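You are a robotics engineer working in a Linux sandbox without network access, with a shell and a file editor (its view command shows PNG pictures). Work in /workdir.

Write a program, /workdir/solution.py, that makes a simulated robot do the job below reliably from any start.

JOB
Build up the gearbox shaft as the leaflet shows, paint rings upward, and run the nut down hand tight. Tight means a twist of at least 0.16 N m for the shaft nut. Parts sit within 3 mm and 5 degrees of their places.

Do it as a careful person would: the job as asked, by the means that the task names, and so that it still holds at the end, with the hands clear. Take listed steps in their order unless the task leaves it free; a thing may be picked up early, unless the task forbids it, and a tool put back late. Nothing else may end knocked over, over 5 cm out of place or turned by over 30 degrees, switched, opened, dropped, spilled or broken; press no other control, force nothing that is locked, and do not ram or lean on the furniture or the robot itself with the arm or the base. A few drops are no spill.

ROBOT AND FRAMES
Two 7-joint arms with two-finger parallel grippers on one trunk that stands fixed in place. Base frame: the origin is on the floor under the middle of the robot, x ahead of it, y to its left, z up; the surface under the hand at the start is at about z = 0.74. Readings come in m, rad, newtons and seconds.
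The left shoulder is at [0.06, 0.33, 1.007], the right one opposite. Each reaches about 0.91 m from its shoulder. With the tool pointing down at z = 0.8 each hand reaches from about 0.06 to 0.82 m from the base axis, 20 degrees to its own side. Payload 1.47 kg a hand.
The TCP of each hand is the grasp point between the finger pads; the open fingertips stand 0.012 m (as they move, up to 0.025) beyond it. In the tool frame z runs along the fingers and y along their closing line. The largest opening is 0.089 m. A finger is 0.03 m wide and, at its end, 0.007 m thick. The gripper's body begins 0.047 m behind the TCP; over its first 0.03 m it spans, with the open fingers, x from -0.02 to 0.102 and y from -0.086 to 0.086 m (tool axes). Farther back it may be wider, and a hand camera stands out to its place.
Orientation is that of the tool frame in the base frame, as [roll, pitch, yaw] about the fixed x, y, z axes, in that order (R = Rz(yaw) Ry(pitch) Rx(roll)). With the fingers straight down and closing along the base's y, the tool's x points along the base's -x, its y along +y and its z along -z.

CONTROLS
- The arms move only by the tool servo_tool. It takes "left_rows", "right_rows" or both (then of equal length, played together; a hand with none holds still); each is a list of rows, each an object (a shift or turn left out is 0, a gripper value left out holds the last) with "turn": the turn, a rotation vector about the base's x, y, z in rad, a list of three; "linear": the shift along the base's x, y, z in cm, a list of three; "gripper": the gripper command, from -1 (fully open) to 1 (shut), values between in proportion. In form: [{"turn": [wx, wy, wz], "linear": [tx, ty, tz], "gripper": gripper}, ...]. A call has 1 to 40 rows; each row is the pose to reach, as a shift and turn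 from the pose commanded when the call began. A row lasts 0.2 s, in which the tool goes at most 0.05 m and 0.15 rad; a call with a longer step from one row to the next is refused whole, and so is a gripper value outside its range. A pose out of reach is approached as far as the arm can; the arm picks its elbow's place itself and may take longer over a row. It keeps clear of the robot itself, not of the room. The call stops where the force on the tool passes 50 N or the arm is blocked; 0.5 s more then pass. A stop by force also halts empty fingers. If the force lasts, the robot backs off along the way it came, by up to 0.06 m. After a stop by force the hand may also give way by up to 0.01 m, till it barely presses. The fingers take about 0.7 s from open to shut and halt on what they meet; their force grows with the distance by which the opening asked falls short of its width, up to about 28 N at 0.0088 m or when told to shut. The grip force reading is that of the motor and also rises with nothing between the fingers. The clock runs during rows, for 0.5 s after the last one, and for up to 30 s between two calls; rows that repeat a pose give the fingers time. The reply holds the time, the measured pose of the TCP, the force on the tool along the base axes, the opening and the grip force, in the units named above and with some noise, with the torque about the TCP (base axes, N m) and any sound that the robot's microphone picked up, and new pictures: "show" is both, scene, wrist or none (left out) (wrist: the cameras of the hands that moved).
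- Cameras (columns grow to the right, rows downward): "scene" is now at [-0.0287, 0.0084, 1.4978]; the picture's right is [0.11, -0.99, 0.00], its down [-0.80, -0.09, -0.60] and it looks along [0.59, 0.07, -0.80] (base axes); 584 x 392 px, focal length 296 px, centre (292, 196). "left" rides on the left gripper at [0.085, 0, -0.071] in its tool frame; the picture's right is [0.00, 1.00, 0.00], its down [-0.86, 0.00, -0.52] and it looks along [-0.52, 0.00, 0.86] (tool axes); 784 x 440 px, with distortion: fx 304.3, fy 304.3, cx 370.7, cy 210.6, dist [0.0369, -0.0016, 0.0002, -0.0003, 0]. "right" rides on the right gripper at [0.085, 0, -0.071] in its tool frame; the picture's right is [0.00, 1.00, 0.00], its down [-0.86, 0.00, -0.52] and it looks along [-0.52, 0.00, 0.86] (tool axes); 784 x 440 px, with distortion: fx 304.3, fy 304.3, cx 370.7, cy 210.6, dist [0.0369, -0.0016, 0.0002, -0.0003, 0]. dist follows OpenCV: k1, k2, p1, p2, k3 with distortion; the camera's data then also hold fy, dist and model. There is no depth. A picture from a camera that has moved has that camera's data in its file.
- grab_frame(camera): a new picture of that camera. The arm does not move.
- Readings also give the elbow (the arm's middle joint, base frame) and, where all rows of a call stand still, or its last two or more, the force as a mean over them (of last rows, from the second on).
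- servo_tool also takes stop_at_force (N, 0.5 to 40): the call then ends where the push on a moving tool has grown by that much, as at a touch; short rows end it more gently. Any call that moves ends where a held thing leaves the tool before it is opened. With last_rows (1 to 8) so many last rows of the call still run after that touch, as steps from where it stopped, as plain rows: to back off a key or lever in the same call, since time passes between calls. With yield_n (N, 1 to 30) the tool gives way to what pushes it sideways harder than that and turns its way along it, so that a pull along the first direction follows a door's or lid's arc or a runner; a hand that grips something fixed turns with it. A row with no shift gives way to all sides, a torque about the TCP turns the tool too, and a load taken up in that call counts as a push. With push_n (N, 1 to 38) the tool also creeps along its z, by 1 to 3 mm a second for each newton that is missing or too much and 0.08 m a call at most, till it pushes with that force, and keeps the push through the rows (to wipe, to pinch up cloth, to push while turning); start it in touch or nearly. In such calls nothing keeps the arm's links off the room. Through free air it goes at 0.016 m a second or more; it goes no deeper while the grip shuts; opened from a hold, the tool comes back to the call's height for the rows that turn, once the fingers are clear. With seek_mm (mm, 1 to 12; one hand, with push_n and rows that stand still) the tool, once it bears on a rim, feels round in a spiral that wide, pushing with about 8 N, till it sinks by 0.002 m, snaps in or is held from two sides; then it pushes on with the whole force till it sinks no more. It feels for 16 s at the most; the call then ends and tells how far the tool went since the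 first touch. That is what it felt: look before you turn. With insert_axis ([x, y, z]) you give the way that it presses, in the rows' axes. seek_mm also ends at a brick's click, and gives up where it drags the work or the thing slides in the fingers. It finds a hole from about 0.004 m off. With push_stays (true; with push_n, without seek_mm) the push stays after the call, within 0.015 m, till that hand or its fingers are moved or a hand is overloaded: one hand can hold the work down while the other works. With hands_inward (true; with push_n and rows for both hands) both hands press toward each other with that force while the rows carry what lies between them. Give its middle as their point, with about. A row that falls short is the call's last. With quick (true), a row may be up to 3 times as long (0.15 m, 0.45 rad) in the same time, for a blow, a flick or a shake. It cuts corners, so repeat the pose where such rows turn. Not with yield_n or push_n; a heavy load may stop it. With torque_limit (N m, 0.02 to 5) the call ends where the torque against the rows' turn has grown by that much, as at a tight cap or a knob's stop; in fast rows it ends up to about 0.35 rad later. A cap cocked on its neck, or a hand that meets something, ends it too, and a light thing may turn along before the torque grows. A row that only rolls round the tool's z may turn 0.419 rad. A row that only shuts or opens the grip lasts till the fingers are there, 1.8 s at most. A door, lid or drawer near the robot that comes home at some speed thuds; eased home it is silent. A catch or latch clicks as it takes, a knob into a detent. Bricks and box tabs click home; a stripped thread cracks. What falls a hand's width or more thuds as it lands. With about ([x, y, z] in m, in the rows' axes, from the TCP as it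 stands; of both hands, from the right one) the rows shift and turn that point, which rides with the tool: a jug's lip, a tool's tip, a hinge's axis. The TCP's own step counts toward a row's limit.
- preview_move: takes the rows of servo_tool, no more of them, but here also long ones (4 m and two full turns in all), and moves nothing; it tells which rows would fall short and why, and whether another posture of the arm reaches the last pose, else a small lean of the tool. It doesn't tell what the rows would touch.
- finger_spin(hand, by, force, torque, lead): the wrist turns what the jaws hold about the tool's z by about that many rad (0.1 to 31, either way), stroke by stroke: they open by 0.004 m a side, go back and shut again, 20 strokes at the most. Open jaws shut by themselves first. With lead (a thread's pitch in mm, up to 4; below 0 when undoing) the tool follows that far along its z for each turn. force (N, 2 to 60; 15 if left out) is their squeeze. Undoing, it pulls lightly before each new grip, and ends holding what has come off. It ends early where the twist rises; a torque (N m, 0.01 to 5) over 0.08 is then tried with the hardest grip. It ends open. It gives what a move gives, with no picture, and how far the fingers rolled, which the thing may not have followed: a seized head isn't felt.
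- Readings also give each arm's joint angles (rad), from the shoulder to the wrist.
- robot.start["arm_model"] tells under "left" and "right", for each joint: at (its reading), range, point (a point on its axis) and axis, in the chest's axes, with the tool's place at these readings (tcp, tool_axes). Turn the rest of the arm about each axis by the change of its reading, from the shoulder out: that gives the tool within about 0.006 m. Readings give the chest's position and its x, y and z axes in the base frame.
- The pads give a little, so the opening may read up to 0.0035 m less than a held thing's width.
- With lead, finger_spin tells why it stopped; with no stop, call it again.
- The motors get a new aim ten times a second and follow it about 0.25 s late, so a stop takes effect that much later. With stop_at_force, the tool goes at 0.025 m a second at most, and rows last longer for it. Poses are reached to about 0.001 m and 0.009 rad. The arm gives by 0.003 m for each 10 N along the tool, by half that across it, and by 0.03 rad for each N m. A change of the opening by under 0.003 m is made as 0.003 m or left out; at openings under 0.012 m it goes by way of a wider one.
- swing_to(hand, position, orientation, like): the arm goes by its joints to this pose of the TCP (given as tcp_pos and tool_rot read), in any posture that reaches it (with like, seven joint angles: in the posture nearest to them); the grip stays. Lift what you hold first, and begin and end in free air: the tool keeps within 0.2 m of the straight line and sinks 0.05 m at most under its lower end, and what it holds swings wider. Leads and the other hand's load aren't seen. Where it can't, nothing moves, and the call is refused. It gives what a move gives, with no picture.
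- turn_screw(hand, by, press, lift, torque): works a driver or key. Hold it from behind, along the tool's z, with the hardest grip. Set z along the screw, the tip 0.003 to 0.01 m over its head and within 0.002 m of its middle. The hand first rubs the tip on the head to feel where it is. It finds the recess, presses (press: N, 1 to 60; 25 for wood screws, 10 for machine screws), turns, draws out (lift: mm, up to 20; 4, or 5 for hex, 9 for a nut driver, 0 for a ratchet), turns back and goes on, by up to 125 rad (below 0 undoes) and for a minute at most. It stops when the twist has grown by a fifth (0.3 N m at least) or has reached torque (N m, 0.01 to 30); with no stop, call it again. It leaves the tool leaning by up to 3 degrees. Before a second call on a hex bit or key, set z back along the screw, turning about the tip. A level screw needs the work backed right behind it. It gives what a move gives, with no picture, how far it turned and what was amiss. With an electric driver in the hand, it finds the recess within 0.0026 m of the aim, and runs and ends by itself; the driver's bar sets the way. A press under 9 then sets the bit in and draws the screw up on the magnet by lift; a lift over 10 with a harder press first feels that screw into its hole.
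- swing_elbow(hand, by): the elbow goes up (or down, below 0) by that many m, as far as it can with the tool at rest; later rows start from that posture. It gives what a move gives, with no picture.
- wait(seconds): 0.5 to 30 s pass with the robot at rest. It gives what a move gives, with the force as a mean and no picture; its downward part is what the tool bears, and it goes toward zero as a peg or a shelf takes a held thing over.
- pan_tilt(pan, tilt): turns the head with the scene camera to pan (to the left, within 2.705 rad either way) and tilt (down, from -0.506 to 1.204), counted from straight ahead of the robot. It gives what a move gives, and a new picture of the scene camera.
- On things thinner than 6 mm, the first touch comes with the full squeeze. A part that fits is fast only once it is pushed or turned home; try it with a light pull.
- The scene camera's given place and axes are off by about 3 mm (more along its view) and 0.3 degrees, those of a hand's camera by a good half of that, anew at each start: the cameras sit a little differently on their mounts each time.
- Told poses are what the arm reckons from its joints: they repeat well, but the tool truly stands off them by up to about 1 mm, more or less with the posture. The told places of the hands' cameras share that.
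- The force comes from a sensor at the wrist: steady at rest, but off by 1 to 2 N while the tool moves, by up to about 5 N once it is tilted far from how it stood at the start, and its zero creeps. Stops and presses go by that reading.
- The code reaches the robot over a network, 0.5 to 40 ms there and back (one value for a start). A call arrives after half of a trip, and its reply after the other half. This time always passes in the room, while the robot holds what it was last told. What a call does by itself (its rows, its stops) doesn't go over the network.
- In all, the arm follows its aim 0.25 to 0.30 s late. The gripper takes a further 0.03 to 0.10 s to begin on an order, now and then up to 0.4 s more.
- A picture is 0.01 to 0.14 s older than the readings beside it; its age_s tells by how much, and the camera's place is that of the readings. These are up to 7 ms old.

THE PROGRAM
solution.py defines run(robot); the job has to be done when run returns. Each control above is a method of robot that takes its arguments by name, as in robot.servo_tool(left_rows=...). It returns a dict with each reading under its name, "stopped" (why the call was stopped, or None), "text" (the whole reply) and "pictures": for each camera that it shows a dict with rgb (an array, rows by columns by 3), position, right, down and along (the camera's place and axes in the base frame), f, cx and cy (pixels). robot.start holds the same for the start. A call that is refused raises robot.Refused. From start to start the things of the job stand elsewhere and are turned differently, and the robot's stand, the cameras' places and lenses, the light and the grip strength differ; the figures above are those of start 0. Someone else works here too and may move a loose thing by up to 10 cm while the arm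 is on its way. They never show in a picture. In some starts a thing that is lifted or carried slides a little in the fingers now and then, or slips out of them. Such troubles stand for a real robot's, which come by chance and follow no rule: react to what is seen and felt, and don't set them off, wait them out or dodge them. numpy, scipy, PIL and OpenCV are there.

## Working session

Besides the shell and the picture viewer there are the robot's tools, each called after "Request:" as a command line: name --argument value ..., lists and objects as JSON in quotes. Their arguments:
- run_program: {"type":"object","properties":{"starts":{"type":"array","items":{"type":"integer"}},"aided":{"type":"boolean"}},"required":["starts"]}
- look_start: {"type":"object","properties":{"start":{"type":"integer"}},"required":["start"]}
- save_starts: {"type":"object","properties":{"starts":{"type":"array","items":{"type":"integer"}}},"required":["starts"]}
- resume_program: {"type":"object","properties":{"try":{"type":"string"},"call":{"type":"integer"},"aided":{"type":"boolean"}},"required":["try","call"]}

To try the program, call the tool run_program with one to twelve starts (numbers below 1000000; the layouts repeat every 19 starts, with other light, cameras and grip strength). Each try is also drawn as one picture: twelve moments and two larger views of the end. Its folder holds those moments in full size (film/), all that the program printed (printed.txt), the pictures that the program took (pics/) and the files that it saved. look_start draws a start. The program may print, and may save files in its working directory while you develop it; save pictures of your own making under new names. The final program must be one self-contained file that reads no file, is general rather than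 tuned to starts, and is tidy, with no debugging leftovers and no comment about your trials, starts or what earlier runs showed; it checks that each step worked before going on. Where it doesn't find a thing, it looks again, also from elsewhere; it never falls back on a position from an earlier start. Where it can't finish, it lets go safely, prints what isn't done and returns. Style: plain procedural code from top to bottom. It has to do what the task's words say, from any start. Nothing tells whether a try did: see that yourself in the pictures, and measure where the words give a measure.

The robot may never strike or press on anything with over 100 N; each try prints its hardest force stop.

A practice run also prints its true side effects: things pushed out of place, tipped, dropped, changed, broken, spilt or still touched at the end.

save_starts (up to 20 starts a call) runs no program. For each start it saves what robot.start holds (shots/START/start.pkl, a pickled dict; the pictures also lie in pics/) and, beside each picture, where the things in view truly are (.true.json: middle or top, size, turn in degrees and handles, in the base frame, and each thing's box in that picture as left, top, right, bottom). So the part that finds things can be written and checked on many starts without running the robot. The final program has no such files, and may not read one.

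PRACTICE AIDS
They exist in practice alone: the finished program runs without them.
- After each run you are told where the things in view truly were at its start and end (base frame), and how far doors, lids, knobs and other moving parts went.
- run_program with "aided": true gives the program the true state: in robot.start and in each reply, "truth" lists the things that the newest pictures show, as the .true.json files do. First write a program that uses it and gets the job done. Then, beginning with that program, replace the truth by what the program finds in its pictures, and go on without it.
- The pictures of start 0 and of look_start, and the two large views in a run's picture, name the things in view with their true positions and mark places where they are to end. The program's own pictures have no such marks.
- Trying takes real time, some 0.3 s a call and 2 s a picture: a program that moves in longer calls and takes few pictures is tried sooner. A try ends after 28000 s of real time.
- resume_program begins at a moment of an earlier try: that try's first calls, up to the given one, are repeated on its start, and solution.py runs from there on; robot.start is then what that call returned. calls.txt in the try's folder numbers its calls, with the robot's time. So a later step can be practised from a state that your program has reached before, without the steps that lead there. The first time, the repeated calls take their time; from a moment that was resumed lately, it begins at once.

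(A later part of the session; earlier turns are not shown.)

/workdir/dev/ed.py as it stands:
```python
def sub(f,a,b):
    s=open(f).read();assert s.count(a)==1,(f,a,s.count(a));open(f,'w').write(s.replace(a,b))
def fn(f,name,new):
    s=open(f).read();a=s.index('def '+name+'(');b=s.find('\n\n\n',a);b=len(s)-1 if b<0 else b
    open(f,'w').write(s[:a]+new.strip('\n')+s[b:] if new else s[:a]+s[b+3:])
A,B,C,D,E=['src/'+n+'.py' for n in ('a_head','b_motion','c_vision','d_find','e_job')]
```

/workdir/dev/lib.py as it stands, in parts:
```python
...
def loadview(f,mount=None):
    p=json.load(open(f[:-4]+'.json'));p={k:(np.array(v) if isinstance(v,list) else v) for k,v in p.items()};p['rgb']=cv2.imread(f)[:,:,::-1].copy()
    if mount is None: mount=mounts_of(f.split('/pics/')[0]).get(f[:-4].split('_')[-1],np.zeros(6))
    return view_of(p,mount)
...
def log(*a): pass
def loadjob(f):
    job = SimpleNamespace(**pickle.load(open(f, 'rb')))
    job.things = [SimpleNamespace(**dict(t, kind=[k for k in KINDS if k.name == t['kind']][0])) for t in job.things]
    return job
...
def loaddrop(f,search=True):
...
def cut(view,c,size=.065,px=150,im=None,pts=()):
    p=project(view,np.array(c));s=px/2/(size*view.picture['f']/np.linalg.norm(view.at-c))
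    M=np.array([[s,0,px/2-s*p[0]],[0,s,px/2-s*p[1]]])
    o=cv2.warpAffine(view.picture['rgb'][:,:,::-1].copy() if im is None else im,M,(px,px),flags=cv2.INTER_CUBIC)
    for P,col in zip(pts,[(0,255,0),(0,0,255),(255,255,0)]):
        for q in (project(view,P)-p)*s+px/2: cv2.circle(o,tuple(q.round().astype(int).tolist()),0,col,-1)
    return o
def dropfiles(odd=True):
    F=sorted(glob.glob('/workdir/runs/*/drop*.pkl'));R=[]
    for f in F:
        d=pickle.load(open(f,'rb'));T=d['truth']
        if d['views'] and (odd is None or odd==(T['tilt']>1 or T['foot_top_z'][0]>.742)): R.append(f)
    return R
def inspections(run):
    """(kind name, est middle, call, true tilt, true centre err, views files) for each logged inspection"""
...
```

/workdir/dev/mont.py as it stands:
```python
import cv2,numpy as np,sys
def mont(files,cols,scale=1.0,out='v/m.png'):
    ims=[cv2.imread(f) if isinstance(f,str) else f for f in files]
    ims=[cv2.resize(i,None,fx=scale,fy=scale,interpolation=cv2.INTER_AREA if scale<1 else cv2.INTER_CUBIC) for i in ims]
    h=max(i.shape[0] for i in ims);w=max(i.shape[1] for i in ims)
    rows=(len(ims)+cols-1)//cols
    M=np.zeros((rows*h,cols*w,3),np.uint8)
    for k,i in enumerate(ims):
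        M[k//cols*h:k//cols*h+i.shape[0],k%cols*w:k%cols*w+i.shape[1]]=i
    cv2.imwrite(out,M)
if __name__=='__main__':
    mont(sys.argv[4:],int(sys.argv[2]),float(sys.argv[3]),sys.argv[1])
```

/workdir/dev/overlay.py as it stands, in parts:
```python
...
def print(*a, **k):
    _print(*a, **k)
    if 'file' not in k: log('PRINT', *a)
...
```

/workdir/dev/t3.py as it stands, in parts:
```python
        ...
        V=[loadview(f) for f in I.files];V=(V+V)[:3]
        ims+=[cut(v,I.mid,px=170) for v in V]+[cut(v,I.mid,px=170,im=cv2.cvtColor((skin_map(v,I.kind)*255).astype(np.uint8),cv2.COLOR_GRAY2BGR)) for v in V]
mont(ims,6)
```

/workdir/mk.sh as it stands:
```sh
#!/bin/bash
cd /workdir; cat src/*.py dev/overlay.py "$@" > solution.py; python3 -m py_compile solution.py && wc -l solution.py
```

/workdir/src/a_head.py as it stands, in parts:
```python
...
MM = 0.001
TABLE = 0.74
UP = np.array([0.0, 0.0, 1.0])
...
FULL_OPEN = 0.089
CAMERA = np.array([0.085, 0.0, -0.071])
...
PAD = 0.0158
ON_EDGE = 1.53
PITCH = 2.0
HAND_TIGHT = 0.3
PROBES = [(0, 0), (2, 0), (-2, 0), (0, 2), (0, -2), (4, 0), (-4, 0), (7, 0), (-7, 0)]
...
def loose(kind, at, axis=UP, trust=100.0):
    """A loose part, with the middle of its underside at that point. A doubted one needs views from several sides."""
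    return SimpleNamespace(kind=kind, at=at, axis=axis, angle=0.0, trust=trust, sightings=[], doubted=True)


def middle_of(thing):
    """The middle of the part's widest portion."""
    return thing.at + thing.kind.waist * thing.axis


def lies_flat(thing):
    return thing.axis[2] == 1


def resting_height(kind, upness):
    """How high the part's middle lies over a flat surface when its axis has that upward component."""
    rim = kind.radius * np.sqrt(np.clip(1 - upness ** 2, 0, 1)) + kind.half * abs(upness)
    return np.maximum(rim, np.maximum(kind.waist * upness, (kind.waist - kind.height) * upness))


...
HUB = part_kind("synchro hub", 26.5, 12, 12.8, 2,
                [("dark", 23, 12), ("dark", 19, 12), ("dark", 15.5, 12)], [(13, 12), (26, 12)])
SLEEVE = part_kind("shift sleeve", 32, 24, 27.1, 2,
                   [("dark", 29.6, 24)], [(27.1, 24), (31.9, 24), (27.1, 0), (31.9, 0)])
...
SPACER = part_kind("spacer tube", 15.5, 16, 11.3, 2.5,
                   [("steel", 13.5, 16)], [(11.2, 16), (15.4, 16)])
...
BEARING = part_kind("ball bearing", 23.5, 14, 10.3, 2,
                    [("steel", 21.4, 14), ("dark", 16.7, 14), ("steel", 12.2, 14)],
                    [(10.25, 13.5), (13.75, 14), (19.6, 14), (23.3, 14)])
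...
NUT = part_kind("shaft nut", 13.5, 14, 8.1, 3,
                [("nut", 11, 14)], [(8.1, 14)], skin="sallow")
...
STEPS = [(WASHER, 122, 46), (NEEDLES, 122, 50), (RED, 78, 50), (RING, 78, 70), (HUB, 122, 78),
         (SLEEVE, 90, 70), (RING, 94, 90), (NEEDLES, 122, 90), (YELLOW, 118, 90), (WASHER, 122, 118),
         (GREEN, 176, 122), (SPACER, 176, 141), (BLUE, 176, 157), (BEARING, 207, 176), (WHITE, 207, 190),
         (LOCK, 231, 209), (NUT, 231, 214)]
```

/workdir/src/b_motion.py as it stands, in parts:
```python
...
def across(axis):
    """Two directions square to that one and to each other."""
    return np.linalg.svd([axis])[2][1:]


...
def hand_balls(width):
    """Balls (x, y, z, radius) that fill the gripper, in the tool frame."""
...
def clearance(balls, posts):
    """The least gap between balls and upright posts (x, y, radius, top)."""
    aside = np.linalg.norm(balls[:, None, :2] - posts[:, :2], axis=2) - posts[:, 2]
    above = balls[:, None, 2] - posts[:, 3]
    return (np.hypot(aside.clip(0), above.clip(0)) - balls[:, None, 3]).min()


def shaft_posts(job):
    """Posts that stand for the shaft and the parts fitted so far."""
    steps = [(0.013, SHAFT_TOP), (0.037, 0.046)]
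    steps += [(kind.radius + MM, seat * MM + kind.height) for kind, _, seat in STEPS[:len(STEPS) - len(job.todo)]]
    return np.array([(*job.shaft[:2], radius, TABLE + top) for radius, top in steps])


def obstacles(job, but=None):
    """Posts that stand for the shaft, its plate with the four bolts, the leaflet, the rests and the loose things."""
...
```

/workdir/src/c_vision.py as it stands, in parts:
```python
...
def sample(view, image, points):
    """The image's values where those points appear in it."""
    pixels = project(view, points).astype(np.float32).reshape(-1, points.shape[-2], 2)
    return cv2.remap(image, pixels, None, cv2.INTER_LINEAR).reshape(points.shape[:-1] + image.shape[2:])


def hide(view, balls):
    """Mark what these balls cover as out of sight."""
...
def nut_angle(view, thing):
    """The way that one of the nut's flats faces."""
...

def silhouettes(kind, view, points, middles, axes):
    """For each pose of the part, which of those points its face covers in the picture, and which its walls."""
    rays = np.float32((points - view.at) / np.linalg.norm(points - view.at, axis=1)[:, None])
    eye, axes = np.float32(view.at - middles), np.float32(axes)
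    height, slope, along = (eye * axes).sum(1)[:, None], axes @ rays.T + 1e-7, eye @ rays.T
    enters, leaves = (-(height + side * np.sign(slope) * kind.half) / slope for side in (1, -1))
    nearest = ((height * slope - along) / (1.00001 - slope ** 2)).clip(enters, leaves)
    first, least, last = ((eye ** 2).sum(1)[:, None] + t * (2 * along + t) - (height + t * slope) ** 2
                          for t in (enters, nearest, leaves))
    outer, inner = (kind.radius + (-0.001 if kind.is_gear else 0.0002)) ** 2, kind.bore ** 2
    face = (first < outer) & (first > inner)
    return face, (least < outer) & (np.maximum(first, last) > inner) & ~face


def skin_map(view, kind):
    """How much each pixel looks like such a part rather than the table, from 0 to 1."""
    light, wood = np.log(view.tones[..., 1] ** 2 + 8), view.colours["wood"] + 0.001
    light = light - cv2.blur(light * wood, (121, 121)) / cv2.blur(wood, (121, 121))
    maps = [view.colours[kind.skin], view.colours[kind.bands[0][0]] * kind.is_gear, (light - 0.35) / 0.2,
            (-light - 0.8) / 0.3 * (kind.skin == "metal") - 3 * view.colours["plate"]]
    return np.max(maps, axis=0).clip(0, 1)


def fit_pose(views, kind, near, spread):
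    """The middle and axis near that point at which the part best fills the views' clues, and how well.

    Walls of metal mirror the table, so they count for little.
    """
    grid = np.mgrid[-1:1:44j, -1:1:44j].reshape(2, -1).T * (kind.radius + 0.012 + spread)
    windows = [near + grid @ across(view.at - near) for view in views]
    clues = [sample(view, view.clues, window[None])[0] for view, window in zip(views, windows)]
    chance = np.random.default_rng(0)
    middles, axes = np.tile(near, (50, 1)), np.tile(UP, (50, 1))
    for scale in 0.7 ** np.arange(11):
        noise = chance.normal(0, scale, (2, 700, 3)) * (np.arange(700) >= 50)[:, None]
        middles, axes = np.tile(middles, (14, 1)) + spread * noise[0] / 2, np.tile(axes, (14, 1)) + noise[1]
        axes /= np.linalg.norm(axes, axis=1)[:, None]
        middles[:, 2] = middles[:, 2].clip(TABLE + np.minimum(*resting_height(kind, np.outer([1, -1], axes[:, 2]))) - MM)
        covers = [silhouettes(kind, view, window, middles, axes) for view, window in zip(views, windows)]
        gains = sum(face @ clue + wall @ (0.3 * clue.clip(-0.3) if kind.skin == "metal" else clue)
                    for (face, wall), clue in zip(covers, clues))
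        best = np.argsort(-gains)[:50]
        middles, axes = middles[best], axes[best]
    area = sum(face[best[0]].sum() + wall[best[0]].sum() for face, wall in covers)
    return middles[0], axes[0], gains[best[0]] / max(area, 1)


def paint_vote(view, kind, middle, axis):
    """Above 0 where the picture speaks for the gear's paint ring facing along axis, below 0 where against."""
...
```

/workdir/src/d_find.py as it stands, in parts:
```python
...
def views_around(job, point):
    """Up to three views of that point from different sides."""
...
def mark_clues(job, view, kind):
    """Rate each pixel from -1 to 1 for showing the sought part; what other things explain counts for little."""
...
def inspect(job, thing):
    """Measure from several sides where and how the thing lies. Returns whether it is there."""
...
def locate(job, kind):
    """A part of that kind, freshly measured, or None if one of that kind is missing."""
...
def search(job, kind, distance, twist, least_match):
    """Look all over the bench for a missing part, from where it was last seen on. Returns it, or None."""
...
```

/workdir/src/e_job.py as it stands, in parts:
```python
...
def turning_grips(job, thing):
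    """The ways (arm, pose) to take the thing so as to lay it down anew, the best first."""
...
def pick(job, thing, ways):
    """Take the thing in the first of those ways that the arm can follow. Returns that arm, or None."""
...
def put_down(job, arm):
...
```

View /workdir/v/m.png

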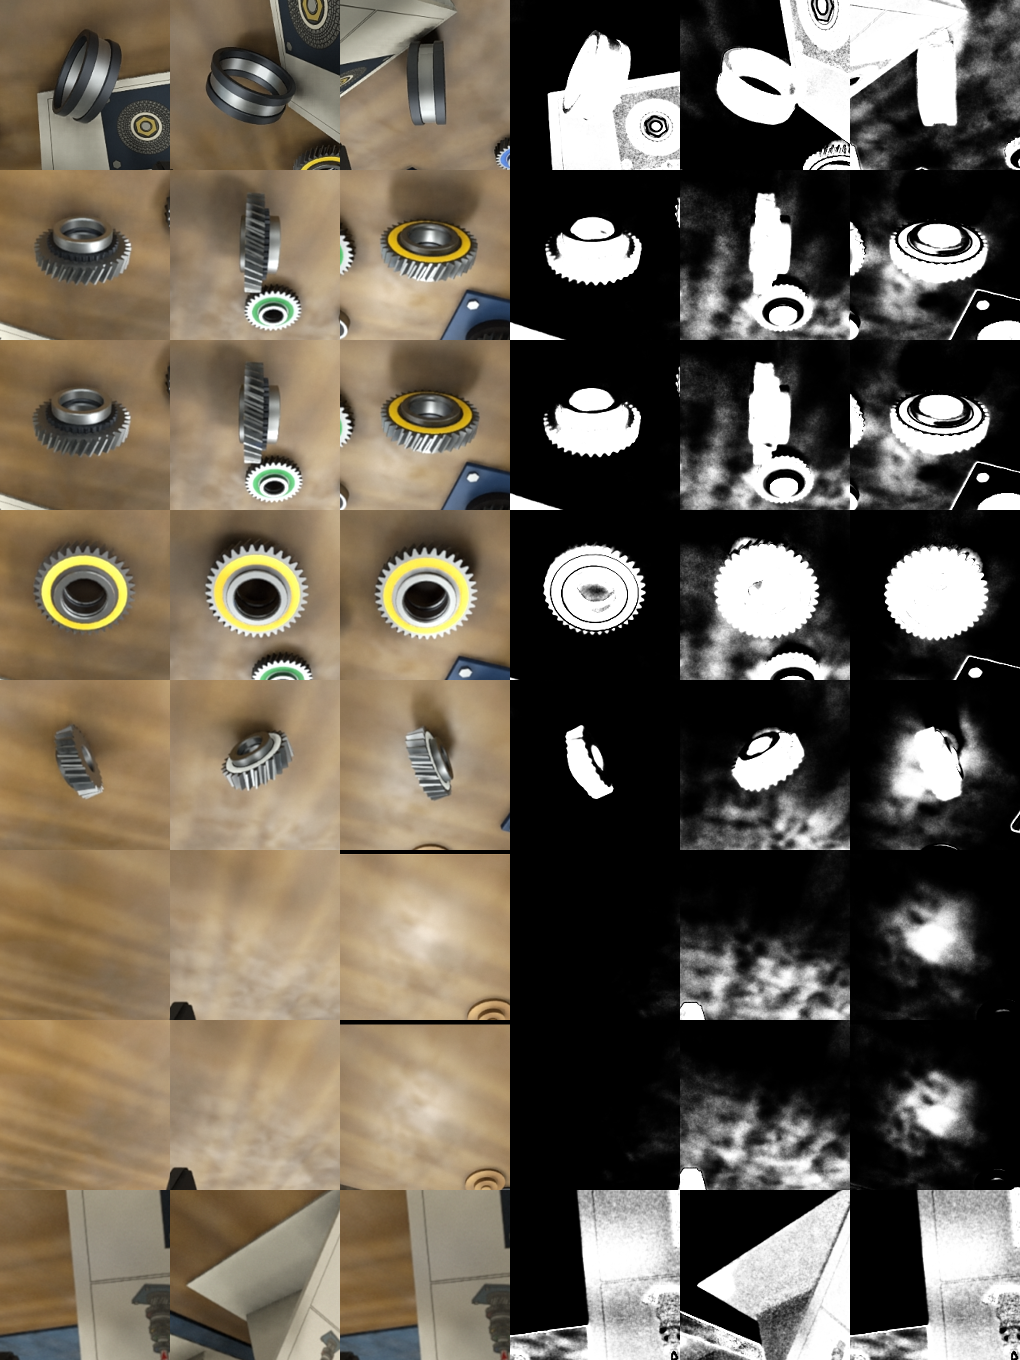

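```bash
cd /workdir && cat >> dev/lib.py <<'E'
def fullview(f,job):
    view=loadview(f);p=view.picture;y=p['right'];z=-0.52*p['down']+0.854*p['along'];x=np.cross(y,z);A=np.column_stack([x,y,z]);tcp=p['position']-A@CAMERA
    b=hand_balls(FULL_OPEN);b[:,:3]=tcp+b[:,:3]@A.T;hide(view,b)
    hide(view, [np.r_[point, 0.014] for point in job.leaflet if point[2] > TABLE + 0.04])
    hide(view, [np.array([x, y, z, np.clip(radius, 0.016, 0.035)]) for x, y, radius, top in shaft_posts(job) for z in np.arange(TABLE + 0.02, top, 0.01)])
    return view
def jobat(run,call):
    n=max(n for n in (int(f.split('job')[-1][:-4]) for f in glob.glob(run+'/job*.pkl')) if n<=call)
    job=loadjob(f'{run}/job{n}.pkl');job.todo=[k for k,_,_ in STEPS[-job.todo:]];return job
def samples(runs):
    """loaders of (tag, job, kind, views, true centre or None, true tilt, start)"""
    S=[]
    for f in dropfiles(None):
        def ld(f=f):
            job,kind,T,_,V=loaddrop(f,False);return f[14:-4],job,kind,V,np.array(T['centre']),T['tilt'],np.r_[T['centre'][:2],TABLE+.012]+[.004,-.005,0]
        S.append(ld)
    for run in runs:
        for I in inspections(run):
            if I.err is None and not I.none: continue
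            def ld(I=I):
                job=jobat(I.run,I.call);job.things=[t for t in job.things if t.kind is not I.kind or job.todo.count(I.kind)>1 and np.linalg.norm(t.at-I.mid)>.03]
                c=None
                if I.err is not None:
                    L=open(I.run+'/log.txt').read();t=int(re.search(r'tilt (\d+) true[^\n]*call %d\n'%I.call,L)[1]);m=I.mid.copy()
                    a=I.axis*(1 if (I.axis[2]>0)==(t<90) else -1)
                    if t in (0,180):
                        a=np.sign(a[2])*UP;m[2]=min((TABLE+l+resting_height(I.kind,a[2]) for l in I.kind.levels),key=lambda z:abs(z-m[2]))
                    c=m+(I.kind.height/2-I.kind.waist)*a-I.err*MM
                return f'{I.run[5:]}:{I.call}',job,I.kind,[fullview(f,job) for f in I.files],c,I.tilt,np.r_[I.mid[:2],TABLE+.012]+[.004,-.005,0]
            S.append(ld)
    return S
E
cat > dev/t4.py <<'E'
import os;os.environ['OMP_NUM_THREADS']='1';os.environ['OPENBLAS_NUM_THREADS']='1'
exec(open('/workdir/dev/lib.py').read())
cv2.setNumThreads(1)
import multiprocessing as mp
for a in sys.argv[1:]: exec(open(a).read())
S=samples([r for r in sorted(glob.glob('runs/03*')) if os.path.exists(r+'/log.txt') and 'mounts' in open(r+'/log.txt').read()])
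def one(k):
    global views_around,log
    tag,job,kind,V,c,tilt,start=S[k]();views_around=lambda job,p:V;L=[];log=lambda *a:L.append(a)
    th=loose(kind,start-kind.waist*UP);job.things.append(th);ok=inspect(job,th)
    raw=L[0][3:] if L else ()
    if c is None: return (tag,kind.name,'FALSE',*raw) if ok else None
    t=np.degrees(np.arccos(th.axis[2]));tt=tilt if kind.is_gear else min(tilt,180-tilt)
    e=(th.at+kind.height/2*th.axis-c)/MM
    flat=tt==0 and min(abs(c[2]-TABLE-kind.height/2-l) for l in kind.levels)<.0012
    if not ok or abs(t-tt)>10 or np.abs(e).max()>3.2 or flat!=lies_flat(th): return (tag,kind.name,ok,'flat' if flat else 'odd',tt,round(t),e.round(1),*raw[2:])
with mp.Pool(2) as p: R=p.map(one,range(len(S)))
for r in R:
    if r: print(*r)
print(len(S),sum(map(bool,R)))
E
time python3 dev/t4.py
```

```text
026_start6/drop8 ball bearing True odd 37 4 [-31.5 -22.1  -2.6] 0.8 []
026_start7/drop9 lock washer True odd 0 13 [15.8  8.9  8.3] 0.88 []
030_start0:176 red gear True flat 0 0 [-4.4 -3.   0. ] 0.79 [0.58, 0.43, 0.45]
030_start0:452 shift sleeve True odd 90 90 [ 1.  -3.7  4.3] 0.26 []
030_start0:783 yellow gear True odd 90 86 [-3.5 -0.7 13.9] 0.43 [-0.12, 0.03, 0.07]
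030_start0:811 yellow gear True odd 180 180 [-2.7 -3.3  0. ] 0.88 [-0.21, -0.22, -0.22]
030_start0:835 yellow gear True odd 90 86 [-3.6  0.2 13.7] 0.42 [-0.12, 0.03, 0.06]
030_start0:860 yellow gear True flat 0 5 [-2.3 -3.5  3.9] 0.81 [0.61, 0.62, 0.43]
030_start0:888 yellow gear True flat 0 7 [-1.6 -2.8  4.4] 0.81 [0.54, 0.5, 0.37]
030_start0:913 yellow gear True flat 0 7 [-1.4 -3.3  3.7] 0.81 [0.53, 0.6, 0.52]
030_start0:938 yellow gear True flat 0 9 [-3.4 -3.1  1.9] 0.82 [0.55, 0.4, 0.0]
030_start0:1245 white gear True odd 180 180 [-3.2 -2.8  0.5] 0.8 [-0.2, -0.22, -0.22]
030_start0:1273 white gear True odd 90 63 [-5.3 -0.3  5. ] 0.46 [-0.02, 0.1, 0.05]
030_start0:1295 white gear True flat 0 0 [-2.4 -3.2  0.5] 0.83 [0.63, 0.67, 0.66]
030_start0:1350 lock washer FALSE [-56.77 235.02  41.61] [0.39 0.73 0.55] 0.46 []
030_start0:1367 lock washer FALSE [-54.85 240.17  44.07] [0.38 0.81 0.44] 0.42 []
030_start0:1384 lock washer FALSE [-44.25 259.52  52.21] [0.4  0.81 0.42] 0.25 []
030_start0:1420 lock washer FALSE [-136.22  489.83   15.51] [-0.33 -0.85  0.41] 0.33 []
030_start1:581 shift sleeve FALSE [ 304.24 -224.73   53.44] [0.36 0.93 0.05] 0.2 []
030_start1:593 shift sleeve FALSE [ 306.   -222.58   51.41] [0.28 0.96 0.02] 0.21 []
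030_start1:605 shift sleeve FALSE [ 306.57 -225.24   51.4 ] [-0.32 -0.93 -0.17] 0.2 []
030_start1:617 shift sleeve FALSE [ 311.89 -221.22   47.64] [-0.35 -0.93 -0.08] 0.22 []
030_start1:629 shift sleeve FALSE [ 310.77 -222.24   50.02] [0.35 0.93 0.07] 0.22 []
112 23
real	0m36.226s
user	1m8.037s
sys	0m2.161s
```

```bash
cd /workdir && python3 - <<'EOF'
exec(open('dev/ed.py').read())
sub('dev/lib.py',"job=jobat(I.run,I.call);job.things","job=jobat(I.run,I.call);I.mid,I.shaft=I.mid+job.shaft-I.shaft,job.shaft;job.things")
fn(C,'silhouettes','''
def tube_cover(eyes, rays, axes, radius, bore, half):
    """For each eye, taken from the middle of a tube with that axis, which rays meet the tube's face and which any of it."""
    height, slope, along = (eyes * axes).sum(1)[:, None], axes @ rays.T + 1e-7, eyes @ rays.T
    enters, leaves = (-(height + side * np.sign(slope) * half) / slope for side in (1, -1))
    nearest = ((height * slope - along) / (1.00001 - slope ** 2)).clip(enters, leaves)
    first, least, last = ((eyes ** 2).sum(1)[:, None] + t * (2 * along + t) - (height + t * slope) ** 2
                          for t in (enters, nearest, leaves))
    return np.array([(first < radius ** 2) & (first > bore ** 2),
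                     (least < radius ** 2) & (np.maximum(first, last) > bore ** 2)])


def silhouettes(kind, view, points, middles, axes):
    """For each pose of the part, which of those points its faces cover in the picture, and which its walls."""
    rays = np.float32((points - view.at) / np.linalg.norm(points - view.at, axis=1)[:, None])
    eyes, axes = np.float32(view.at - middles), np.float32(axes)
    cover = tube_cover(eyes, rays, axes, kind.radius + (-0.001 if kind.is_gear else 0.0002), kind.bore, kind.half)
    if kind.is_gear:
        eyes = eyes - (kind.height / 2 - kind.waist) * axes
        cover |= tube_cover(eyes, rays, axes, kind.bore + GEAR_HUB, kind.bore, kind.height / 2)
    return cover[0], cover[1] & ~cover[0]
''')
sub(A,"ON_EDGE = 1.53\n","ON_EDGE = 1.53\nGEAR_HUB = 0.0053\n")
fn(C,'skin_map','''
def skin_map(view, kind):
    """How much each pixel looks like such a part rather than the table, from 0 to 1. Glare has no sharp edge near it."""
    light, wood = np.log(view.tones[..., 1] ** 2 + 8), view.colours["wood"] + 0.001
    light = light - cv2.blur(light * wood, (121, 121)) / cv2.blur(wood, (121, 121))
    maps = [view.colours[kind.skin], view.colours[kind.bands[0][0]] * kind.is_gear, (light - 0.35) / 0.2,
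            (-light - 0.8) / 0.3 * (kind.skin == "metal") - 3 * view.colours["plate"]]
    edges = cv2.morphologyEx(view.tones, cv2.MORPH_GRADIENT, np.ones((3, 3))).max(2)
    return np.max(maps, axis=0).clip(0, 1) * (cv2.dilate(edges, np.ones((19, 19))) > EDGE)
''')
sub(C,'''wall @ (0.3 * clue.clip(-0.3) if kind.skin == "metal" else clue)''','''wall @ WALL(kind, clue)''')
EOF
cat > /tmp/v1.py <<'E'
EDGE=1.5
WALL=lambda kind,clue:(0.3*clue.clip(-0.3) if kind.skin=="metal" else clue)
E
cat > /tmp/v2.py <<'E'
EDGE=1.5
WALL=lambda kind,clue:((0.8 if kind.is_gear else 0.3)*clue.clip(-0.3) if kind.skin=="metal" else clue)
E
cat > /tmp/v3.py <<'E'
EDGE=1.5
WALL=lambda kind,clue:(0.8*clue.clip(-0.3) if kind.skin=="metal" else clue)
E
for v in 1 2 3; do echo == $v; python3 dev/t4.py /tmp/v$v.py | grep -v '030_start1.*FALSE'; done
```

```text
== 1
026_start1/drop3 synchro hub True odd 16 6 [ 1.1 -0.6 -3.6] 0.77 []
026_start6/drop8 ball bearing True odd 37 11 [-30.7 -22.   -1.3] 0.66 []
026_start7/drop9 lock washer True odd 0 13 [4.5 5.  7. ] 0.86 []
030_start0:452 shift sleeve True odd 90 88 [ 2.5 -2.   5.8] 0.26 []
030_start0:783 yellow gear True odd 90 86 [-0.9  0.3 14.2] 0.41 [0.12, -0.02, -0.07]
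030_start0:835 yellow gear True odd 90 86 [-1.  -0.2 14.6] 0.41 [0.12, -0.03, -0.06]
030_start0:888 yellow gear True flat 0 5 [ 0.3 -1.1  4.8] 0.79 [0.61, 0.49, 0.37]
030_start0:938 yellow gear True flat 0 3 [-0.1 -1.5  3.6] 0.78 [0.62, 0.51, -0.03]
030_start0:1273 white gear True odd 90 61 [-1.9  1.   5.7] 0.47 [-0.01, 0.13, 0.06]
112 9
== 2
026_start1/drop3 synchro hub True odd 16 6 [ 1.1 -0.6 -3.6] 0.77 []
026_start6/drop8 ball bearing True odd 37 11 [-30.7 -22.   -1.3] 0.66 []
026_start7/drop9 lock washer True odd 0 13 [4.5 5.  7. ] 0.86 []
030_start0:452 shift sleeve True odd 90 88 [ 2.5 -2.   5.8] 0.26 []
030_start0:783 yellow gear True odd 90 84 [-2.4 -0.3 10. ] 0.55 [0.11, -0.03, -0.06]
030_start0:835 yellow gear True odd 90 91 [-1.3 -0.9  8.5] 0.57 [0.13, 0.01, -0.02]
030_start0:860 yellow gear True flat 0 2 [-1.2 -0.7  3.4] 0.85 [0.62, 0.51, 0.5]
030_start0:888 yellow gear True flat 0 3 [-0.2 -1.6  5.5] 0.85 [0.63, 0.45, 0.29]
030_start0:913 yellow gear True flat 0 6 [ 0.  -1.7  4.4] 0.85 [0.61, 0.6, 0.46]
030_start0:938 yellow gear True flat 0 3 [ 0.2 -1.5  4.4] 0.85 [0.62, 0.46, -0.04]
030_start0:1245 white gear True odd 180 170 [-0.8 -1.4  3.8] 0.87 [-0.19, -0.22, -0.23]
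030_start0:1273 white gear True odd 90 80 [-1.4  0.3  6.2] 0.64 [0.02, 0.12, 0.04]
030_start0:1295 white gear True flat 0 10 [-0.4 -0.9  4.3] 0.89 [0.44, 0.54, -0.23]
112 13
== 3
026_start4/drop8 spacer tube True flat 0 45 [-0.6  0.1  7.7] 0.33 []
026_start6/drop8 ball bearing True odd 37 11 [-30.3 -21.5  -1.1] 0.72 []
026_start7/drop8 spacer tube True flat 0 40 [-2.1  1.7  7.1] 0.3 []
026_start7/drop9 lock washer True odd 0 12 [4.8 5.3 6.6] 0.92 []
030_start0:783 yellow gear True odd 90 84 [-2.4 -0.3 10. ] 0.55 [0.11, -0.03, -0.06]
030_start0:835 yellow gear True odd 90 91 [-1.3 -0.9  8.5] 0.57 [0.13, 0.01, -0.02]
030_start0:860 yellow gear True flat 0 2 [-1.2 -0.7  3.4] 0.85 [0.62, 0.51, 0.5]
030_start0:888 yellow gear True flat 0 3 [-0.2 -1.6  5.5] 0.85 [0.63, 0.45, 0.29]
030_start0:913 yellow gear True flat 0 6 [ 0.  -1.7  4.4] 0.85 [0.61, 0.6, 0.46]
030_start0:938 yellow gear True flat 0 3 [ 0.2 -1.5  4.4] 0.85 [0.62, 0.46, -0.04]
030_start0:1169 ball bearing True flat 0 4 [-1.1 -1.3  2.9] 0.81 []
030_start0:1245 white gear True odd 180 170 [-0.8 -1.4  3.8] 0.87 [-0.19, -0.22, -0.23]
030_start0:1273 white gear True odd 90 80 [-1.4  0.3  6.2] 0.64 [0.02, 0.12, 0.04]
030_start0:1295 white gear True flat 0 10 [-0.4 -0.9  4.3] 0.89 [0.44, 0.54, -0.23]
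112 15
```

```bash
cd /workdir && python3 - <<'EOF'
exec(open('dev/ed.py').read())
sub(C,'''        middles[:, 2] = middles[:, 2].clip(TABLE + np.minimum(*resting_height(kind, np.outer([1, -1], axes[:, 2]))) - MM)
''','''        resting = TABLE + resting_height(kind, axes[:, 2])
        middles[:, 2] = middles[:, 2].clip(resting - MM)
''')
sub(C,'''        best = np.argsort(-gains)[:50]
''','''        best = np.argsort(abs(gains) * FLOAT * (middles[:, 2] - resting).clip(0, 0.012) - gains)[:50]
''')
sub(C,"np.tile(UP, (50, 1))","np.tile([UP, -UP], (25, 1))")
EOF
cat > /tmp/v1.py <<'E'
EDGE=1.5;FLOAT=8
WALL=lambda kind,clue:((1.0 if kind.is_gear else 0.3)*clue.clip(-0.3) if kind.skin=="metal" else clue)
E
cat > /tmp/v2.py <<'E'
EDGE=1.5;FLOAT=15
WALL=lambda kind,clue:((1.0 if kind.is_gear else 0.5)*clue.clip(-0.3) if kind.skin=="metal" else clue)
E
cat > /tmp/v3.py <<'E'
EDGE=1.5;FLOAT=15
WALL=lambda kind,clue:(0.4*clue.clip(-0.3) if kind.skin=="metal" and not kind.is_gear else clue)
E
for v in 1 2 3; do echo == $v; python3 dev/t4.py /tmp/v$v.py | grep -v '030_start1.*FALSE'; done
```

```text
== 1
026_start0/drop6 yellow gear True odd 13 28 [ 0.2 -0.6  1.2] 0.46 [-0.1, -0.69, -0.51]
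026_start0/drop8 green gear True odd 0 9 [-0.7 -0.6  3.3] 0.51 [-0.51, -0.41, -0.36]
026_start1/drop3 synchro hub True odd 16 10 [ 0.6 -0.4 -3.7] 0.77 []
026_start6/drop13 white gear True flat 0 10 [0.4 1.4 3.9] 0.74 [0.53, 0.47, 0.65]
026_start6/drop8 ball bearing True odd 37 14 [-30.9 -21.6  -2.3] 0.67 []
026_start6/drop9 white gear True flat 0 11 [-0.   0.5  4.3] 0.76 [-0.53, -0.46, -0.66]
026_start7/drop9 lock washer True odd 0 14 [4.7 5.2 6.8] 0.85 []
030_start0:452 shift sleeve True odd 90 90 [ 1.5 -1.3  3.9] 0.26 []
030_start0:783 yellow gear True odd 90 90 [-1.2  0.9  4.9] 0.67 [0.13, -0.01, 0.03]
030_start0:811 yellow gear True odd 180 173 [-0.1 -1.   4.8] 0.93 [-0.2, -0.21, -0.23]
030_start0:835 yellow gear True odd 90 91 [-1.  -1.3  4.2] 0.67 [0.13, 0.0, 0.06]
030_start0:888 yellow gear True flat 0 6 [ 0.1 -0.4  3.5] 0.9 [0.61, 0.6, 0.47]
030_start0:913 yellow gear True flat 0 6 [ 0.3 -0.9  3.2] 0.88 [0.6, 0.59, 0.62]
030_start0:938 yellow gear True flat 0 3 [ 0.1 -1.   3.8] 0.88 [0.62, 0.43, 0.01]
030_start0:1245 white gear True odd 180 159 [-1.1 -0.6  4.8] 0.91 [-0.17, -0.16, -0.23]
030_start0:1273 white gear True odd 90 78 [-1.3  0.1  3.6] 0.73 [0.02, 0.11, 0.05]
030_start0:1295 white gear True flat 0 11 [-0.3 -1.1  4.3] 0.92 [0.45, 0.51, -0.23]
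112 17
== 2
026_start0/drop6 yellow gear True odd 13 29 [ 0.5 -0.   1. ] 0.46 [-0.09, -0.71, -0.55]
026_start0/drop8 green gear True odd 0 8 [-0.6 -0.6  3.5] 0.51 [-0.53, -0.39, -0.35]
026_start1/drop3 synchro hub True odd 16 8 [ 0.9 -0.3 -3.4] 0.79 []
026_start5/drop5 yellow gear True odd 180 150 [-3.6  3.  -8.1] 0.22 [0.19, 0.12, 0.18]
026_start6/drop13 white gear True flat 0 9 [0.4 1.3 3.5] 0.74 [0.57, 0.53, 0.65]
026_start6/drop6 green gear True flat 0 7 [0.5 1.1 4.4] 0.72 [-0.56, -0.62, -0.59]
026_start6/drop8 ball bearing True odd 37 20 [-32.  -20.4  -4.2] 0.69 []
026_start6/drop9 white gear True flat 0 12 [-0.6  0.6  4.6] 0.76 [-0.59, -0.44, -0.65]
026_start7/drop9 lock washer True odd 0 20 [  7.3   0.2 -13. ] 0.9 []
030_start0:783 yellow gear True odd 90 92 [-1.9  0.7  3.9] 0.66 [0.13, 0.01, 0.08]
030_start0:811 yellow gear True odd 180 170 [-0.4 -1.1  4.7] 0.93 [-0.2, -0.2, -0.23]
030_start0:1245 white gear True odd 180 159 [-0.9  0.1  4.7] 0.91 [0.17, 0.16, 0.23]
030_start0:1273 white gear True odd 90 80 [-1.1 -0.3  2.1] 0.73 [0.03, 0.13, 0.05]
030_start0:1295 white gear True flat 0 14 [-0.1 -1.1  5.7] 0.93 [0.37, 0.45, 0.7]
112 14
== 3
026_start0/drop6 yellow gear True odd 13 30 [-0.2 -0.9  1.6] 0.45 [-0.09, -0.66, -0.51]
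026_start0/drop8 green gear True odd 0 16 [ 0.  -0.3  5.9] 0.48 [0.33, 0.26, 0.3]
026_start1/drop3 synchro hub True odd 16 9 [ 0.9 -0.5 -3.4] 0.77 []
026_start4/drop11 white gear True flat 0 13 [ 0.9 -0.   5.3] 0.75 [-0.36, -0.3, -0.62]
026_start4/drop15 blue gear True flat 0 11 [ 0.2 -0.5  4.7] 0.69 [0.55, 0.43, 0.56]
026_start4/drop16 white gear True flat 0 9 [1.1 0.1 3.5] 0.72 [0.44, 0.41, 0.67]
026_start4/drop7 green gear True odd 180 165 [0.6 0.3 3. ] 0.61 [0.18, 0.2, 0.24]
026_start4/drop9 blue gear True flat 0 8 [0.9 0.2 3.5] 0.67 [0.65, 0.56, 0.63]
026_start6/drop13 white gear True flat 0 14 [ 0.8 -0.2  5.5] 0.71 [-0.26, -0.41, -0.66]
026_start6/drop6 green gear True flat 0 6 [0.5 1.2 3.8] 0.7 [0.65, 0.6, 0.62]
026_start6/drop8 ball bearing True odd 37 19 [-31.9 -20.2  -4.1] 0.68 []
026_start6/drop9 white gear True flat 0 12 [-0.2  0.2  4.8] 0.74 [0.49, 0.43, 0.66]
026_start7/drop9 lock washer True odd 0 19 [  7.3  -0.6 -13.4] 0.9 []
030_start0:783 yellow gear True odd 90 91 [-2.   0.8  3.6] 0.66 [0.13, 0.0, 0.06]
030_start0:811 yellow gear True odd 180 172 [-0.  -1.3  4.8] 0.93 [-0.2, -0.21, -0.23]
030_start0:1116 blue gear True flat 0 8 [-1.8 -0.8  3.3] 0.84 [0.66, 0.54, 0.58]
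030_start0:1245 white gear True odd 180 155 [-0.7 -1.5  5.9] 0.92 [0.15, 0.16, 0.24]
030_start0:1295 white gear True flat 0 12 [ 0.9 -1.6  5.2] 0.91 [-0.31, -0.54, 0.24]
112 18
```

```bash
cd /workdir && python3 - <<'EOF'
exec(open('dev/ed.py').read())
fn(C,'fit_pose','''
def fit_pose(views, kind, near, spread, on_edge=False):
    """The middle and axis near that point at which the part best fills the views' clues, and how well.

    Upright walls of metal mirror the table, so they count for little. A pose off the table needs more to speak for it.
    """
    grid = np.mgrid[-1:1:44j, -1:1:44j].reshape(2, -1).T * (kind.radius + 0.012 + spread)
    windows = [near + grid @ across(view.at - near) for view in views]
    clues = np.concatenate([sample(view, view.clues, window) for view, window in zip(views, windows)])
    wall_clues = 0.3 * clues.clip(-0.3) if kind.skin == "metal" and not on_edge else clues
    chance = np.random.default_rng(0)
    middles, axes = np.tile(near, (50, 1)), np.tile([UP, -UP], (25, 1))
    for scale in 0.7 ** np.arange(11):
        noise = chance.normal(0, scale, (2, 700, 3)) * (np.arange(700) >= 50)[:, None]
        middles, axes = np.tile(middles, (14, 1)) + spread * noise[0] / 2, np.tile(axes, (14, 1)) + noise[1]
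        axes /= np.linalg.norm(axes, axis=1)[:, None]
        resting = TABLE + np.minimum(*resting_height(kind, np.outer([1, -1], axes[:, 2])))
        middles[:, 2] = middles[:, 2].clip(resting - MM)
        faces, walls = np.dstack([silhouettes(kind, view, window, middles, axes) for view, window in zip(views, windows)])
        gains = faces @ clues + walls @ wall_clues
        best = np.argsort(FLOAT * abs(gains) * (middles[:, 2] - resting).clip(0, 0.012) - gains)[:50]
        middles, axes = middles[best], axes[best]
    return middles[0], axes[0], gains[best[0]] / max((faces | walls)[best[0]].sum(), 1)
''')
fn(D,'inspect','''
def inspect(job, thing):
    """Measure from several sides where and how the thing lies. Returns whether it is there."""
    kind, views = thing.kind, views_around(job, middle_of(thing))
    thing.doubted = True
    if len(views) < 2:
        return False
    for view in views:
        mark_clues(job, view, kind)
    middle, axis, match = fit_pose(views, kind, middle_of(thing), 0.02)
    if abs(axis[2]) < 0.7:
        middle, axis, match = fit_pose(views, kind, middle, 0.012, on_edge=True)
    log("inspect", kind.name, len(views), (middle - job.shaft) / MM, axis, round(float(match), 2), [round(float(paint_vote(view, kind, middle, axis)), 2) for view in views if kind.is_gear])
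    if match < 0.2:
        return False
    if (sum(paint_vote(view, kind, middle, axis) for view in views) if kind.is_gear else axis[2]) < 0:
        axis = -axis
    alone = clearance(np.array([[*middle[:2], TABLE, kind.radius]]), obstacles(job, thing)) > 0.005
    for level in kind.levels:
        flat = TABLE + level + resting_height(kind, np.sign(axis[2]))
        if max(np.hypot(*axis[:2]) / 0.15, abs(middle[2] - flat) / 0.0028) < (2 if alone else 1):
            middle[2], axis = flat, np.sign(axis[2]) * UP
    thing.at, thing.axis = middle - kind.waist * axis, axis
    thing.angle = nut_angle(views[0], thing)
    return True
''')
EOF
echo 'EDGE=1.5;FLOAT=0' > /tmp/v1.py; echo 'EDGE=1.5;FLOAT=6' > /tmp/v2.py; echo 'EDGE=1.5;FLOAT=12' > /tmp/v3.py
for v in 1 2 3; do echo == $v; python3 dev/t4.py /tmp/v$v.py ; done
```

```text
== 1
026_start1/drop2 synchro ring True odd 6 0 [ 0.1  0.2 -3. ] 0.72 []
026_start1/drop3 synchro hub True odd 16 5 [ 1.  -0.5 -3.5] 0.77 []
026_start1/drop5 synchro ring True odd 6 0 [-0.3  0.4 -3. ] 0.71 []
026_start6/drop8 ball bearing True odd 37 11 [-30.8 -21.9  -1.5] 0.67 []
026_start7/drop11 synchro hub True odd 9 0 [ 0.6  0.8 -4. ] 0.8 []
026_start7/drop9 lock washer True odd 0 13 [4.8 5.3 6.9] 0.86 []
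026_start9/drop0 synchro ring True odd 7 0 [-0.9 -0.3 -3. ] 0.65 []
030_start0:783 yellow gear True odd 90 90 [-2.   1.   5.6] 0.67 [0.13, -0.0, 0.01]
030_start0:835 yellow gear True odd 90 91 [-1.7  0.1  4.5] 0.65 [0.13, -0.0, 0.02]
030_start0:1273 white gear True odd 90 85 [-0.3 -0.4  4. ] 0.72 [0.05, 0.09, 0.04]
112 10
== 2
026_start0/drop6 yellow gear True odd 13 25 [-0.5 -0.2  0.4] 0.42 [-0.17, -0.7, -0.64]
026_start1/drop2 synchro ring True odd 6 0 [-0.1  0.3 -3. ] 0.72 []
026_start1/drop3 synchro hub True odd 16 0 [ 0.7 -0.7 -7. ] 0.77 []
026_start1/drop5 synchro ring True odd 6 0 [-0.   0.4 -3. ] 0.71 []
026_start6/drop8 ball bearing True odd 37 14 [-30.9 -21.6  -2.1] 0.67 []
026_start7/drop11 synchro hub True odd 9 0 [ 0.5  0.7 -4. ] 0.8 []
026_start7/drop9 lock washer True odd 0 11 [4.9 5.3 6.5] 0.86 []
026_start9/drop0 synchro ring True odd 7 0 [-1.  -0.3 -3. ] 0.64 []
030_start0:783 yellow gear True odd 90 87 [-1.   1.3  3.6] 0.65 [0.12, -0.02, 0.07]
030_start0:835 yellow gear True odd 90 92 [-1.5 -0.   3.5] 0.67 [0.14, 0.0, 0.14]
030_start0:1273 white gear True odd 90 87 [-0.7  0.2  3.7] 0.72 [0.05, 0.08, 0.05]
112 11
== 3
026_start0/drop6 yellow gear True odd 13 28 [-0.3  0.5  0.8] 0.42 [-0.11, -0.71, -0.64]
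026_start1/drop2 synchro ring True odd 6 0 [-0.1  0.3 -3. ] 0.72 []
026_start1/drop3 synchro hub True odd 16 8 [ 0.5 -0.4 -4. ] 0.77 []
026_start1/drop5 synchro ring True odd 6 0 [-0.1  0.4 -3. ] 0.71 []
026_start6/drop8 ball bearing True odd 37 19 [-31.9 -20.1  -4.3] 0.67 []
026_start7/drop11 synchro hub True odd 9 0 [-0.3  0.2 -4. ] 0.8 []
026_start7/drop9 lock washer True odd 0 11 [4.9 5.3 6.5] 0.86 []
026_start9/drop0 synchro ring True odd 7 0 [-0.8 -0.3 -3. ] 0.65 []
030_start0:783 yellow gear True odd 90 91 [-1.5  1.   3.3] 0.67 [0.13, -0.0, 0.12]
112 9
```

```bash
cd /workdir && cat > dev/t3.py <<'E'
exec(open('/workdir/dev/lib.py').read());EDGE=1.5
ims=[]
for n in ('026_start1/drop2','026_start1/drop5','026_start7/drop11','026_start9/drop0'):
    job,kind,T,_,V=loaddrop(f'runs/{n}.pkl',False);c=np.array(T['centre']);P=obstacles(job)
    d=np.linalg.norm(P[:,:2]-c[:2],axis=1)-P[:,2]-kind.radius;print(n,(c-job.shaft)/MM,d.min()/MM,P[d.argmin()])
    ims+=[cut(v,c,px=170,size=.08) for v in V]
mont(ims,6)
E
python3 dev/t3.py
```

```text
026_start1/drop2 [ -72.01 -129.91    7.  ] 39.78098712379951 [ 0.61 -0.1   0.03  0.76]
026_start1/drop5 [ -72.01 -129.91    7.  ] 39.78098712379951 [ 0.61 -0.1   0.03  0.76]
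026_start7/drop11 [107.38  86.86  10.  ] 30.464984089826864 [0.63 0.05 0.01 0.76]
026_start9/drop0 [-133.25   76.07    7.  ] 17.74867108433246 [0.39 0.16 0.03 0.76]
```

View /workdir/v/m.png

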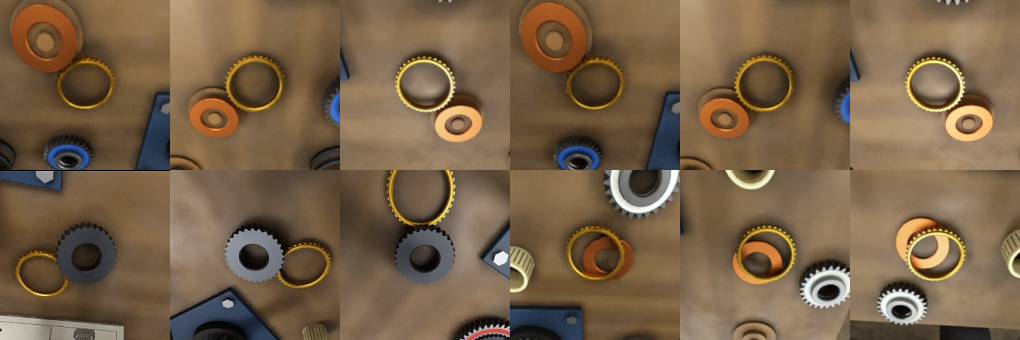

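```bash
cd /workdir && python3 - <<'EOF'
exec(open('dev/ed.py').read())
sub(C,"np.argsort(FLOAT * abs(gains) * (middles[:, 2] - resting).clip(0, 0.012) - gains)[:50]","np.argsort(-gains)[:50]")
sub(C," so they count for little. A pose off the table needs more to speak for it."," so they count for little.")
sub(C,"> EDGE)","> 1.5)")
sub(D,"< (2 if alone else 1):","< (2 if alone and kind.is_gear else 1):")
EOF
python3 dev/t4.py
cat > dev/x6.py <<'E'
# practice: carefully turns parts over, then lets the recovery right them
_aih = axis_in_hand
go_to_shaft = _go
def upset(job, kind):
    global axis_in_hand
    thing = locate(job, kind)
    if not thing: return
    axis_in_hand = lambda t, axes: -t.axis @ axes
    try:
        arm = pick(job, thing, turning_grips(job, thing))
    finally:
        axis_in_hand = _aih
    if arm: put_down(job, arm)
_do2 = do_step
def do_step(job, kind, gate, seat):
    log('STEP', 'upset', kind.name, 't')
    try:
        for _ in range(2 if kind.is_gear else kind in (SPACER, SLEEVE, BEARING, NUT, HUB)): upset(job, kind)
    except Trouble as t: print(t)
    _do2(job, kind, gate, seat)
E
./mk.sh dev/x5.py dev/x6.py
```

```text
026_start1/drop3 synchro hub True odd 16 5 [ 1.  -0.5 -3.5] 0.77 []
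026_start6/drop8 ball bearing True odd 37 11 [-30.8 -21.9  -1.5] 0.67 []
026_start7/drop11 synchro hub True odd 9 0 [ 0.6  0.8 -4. ] 0.8 []
026_start7/drop9 lock washer True odd 0 13 [4.8 5.3 6.9] 0.86 []
030_start0:783 yellow gear True odd 90 90 [-2.   1.   5.6] 0.67 [0.13, -0.0, 0.01]
030_start0:835 yellow gear True odd 90 91 [-1.7  0.1  4.5] 0.65 [0.13, -0.0, 0.02]
030_start0:1273 white gear True odd 90 85 [-0.3 -0.4  4. ] 0.72 [0.05, 0.09, 0.04]
112 7
1606 solution.py
```

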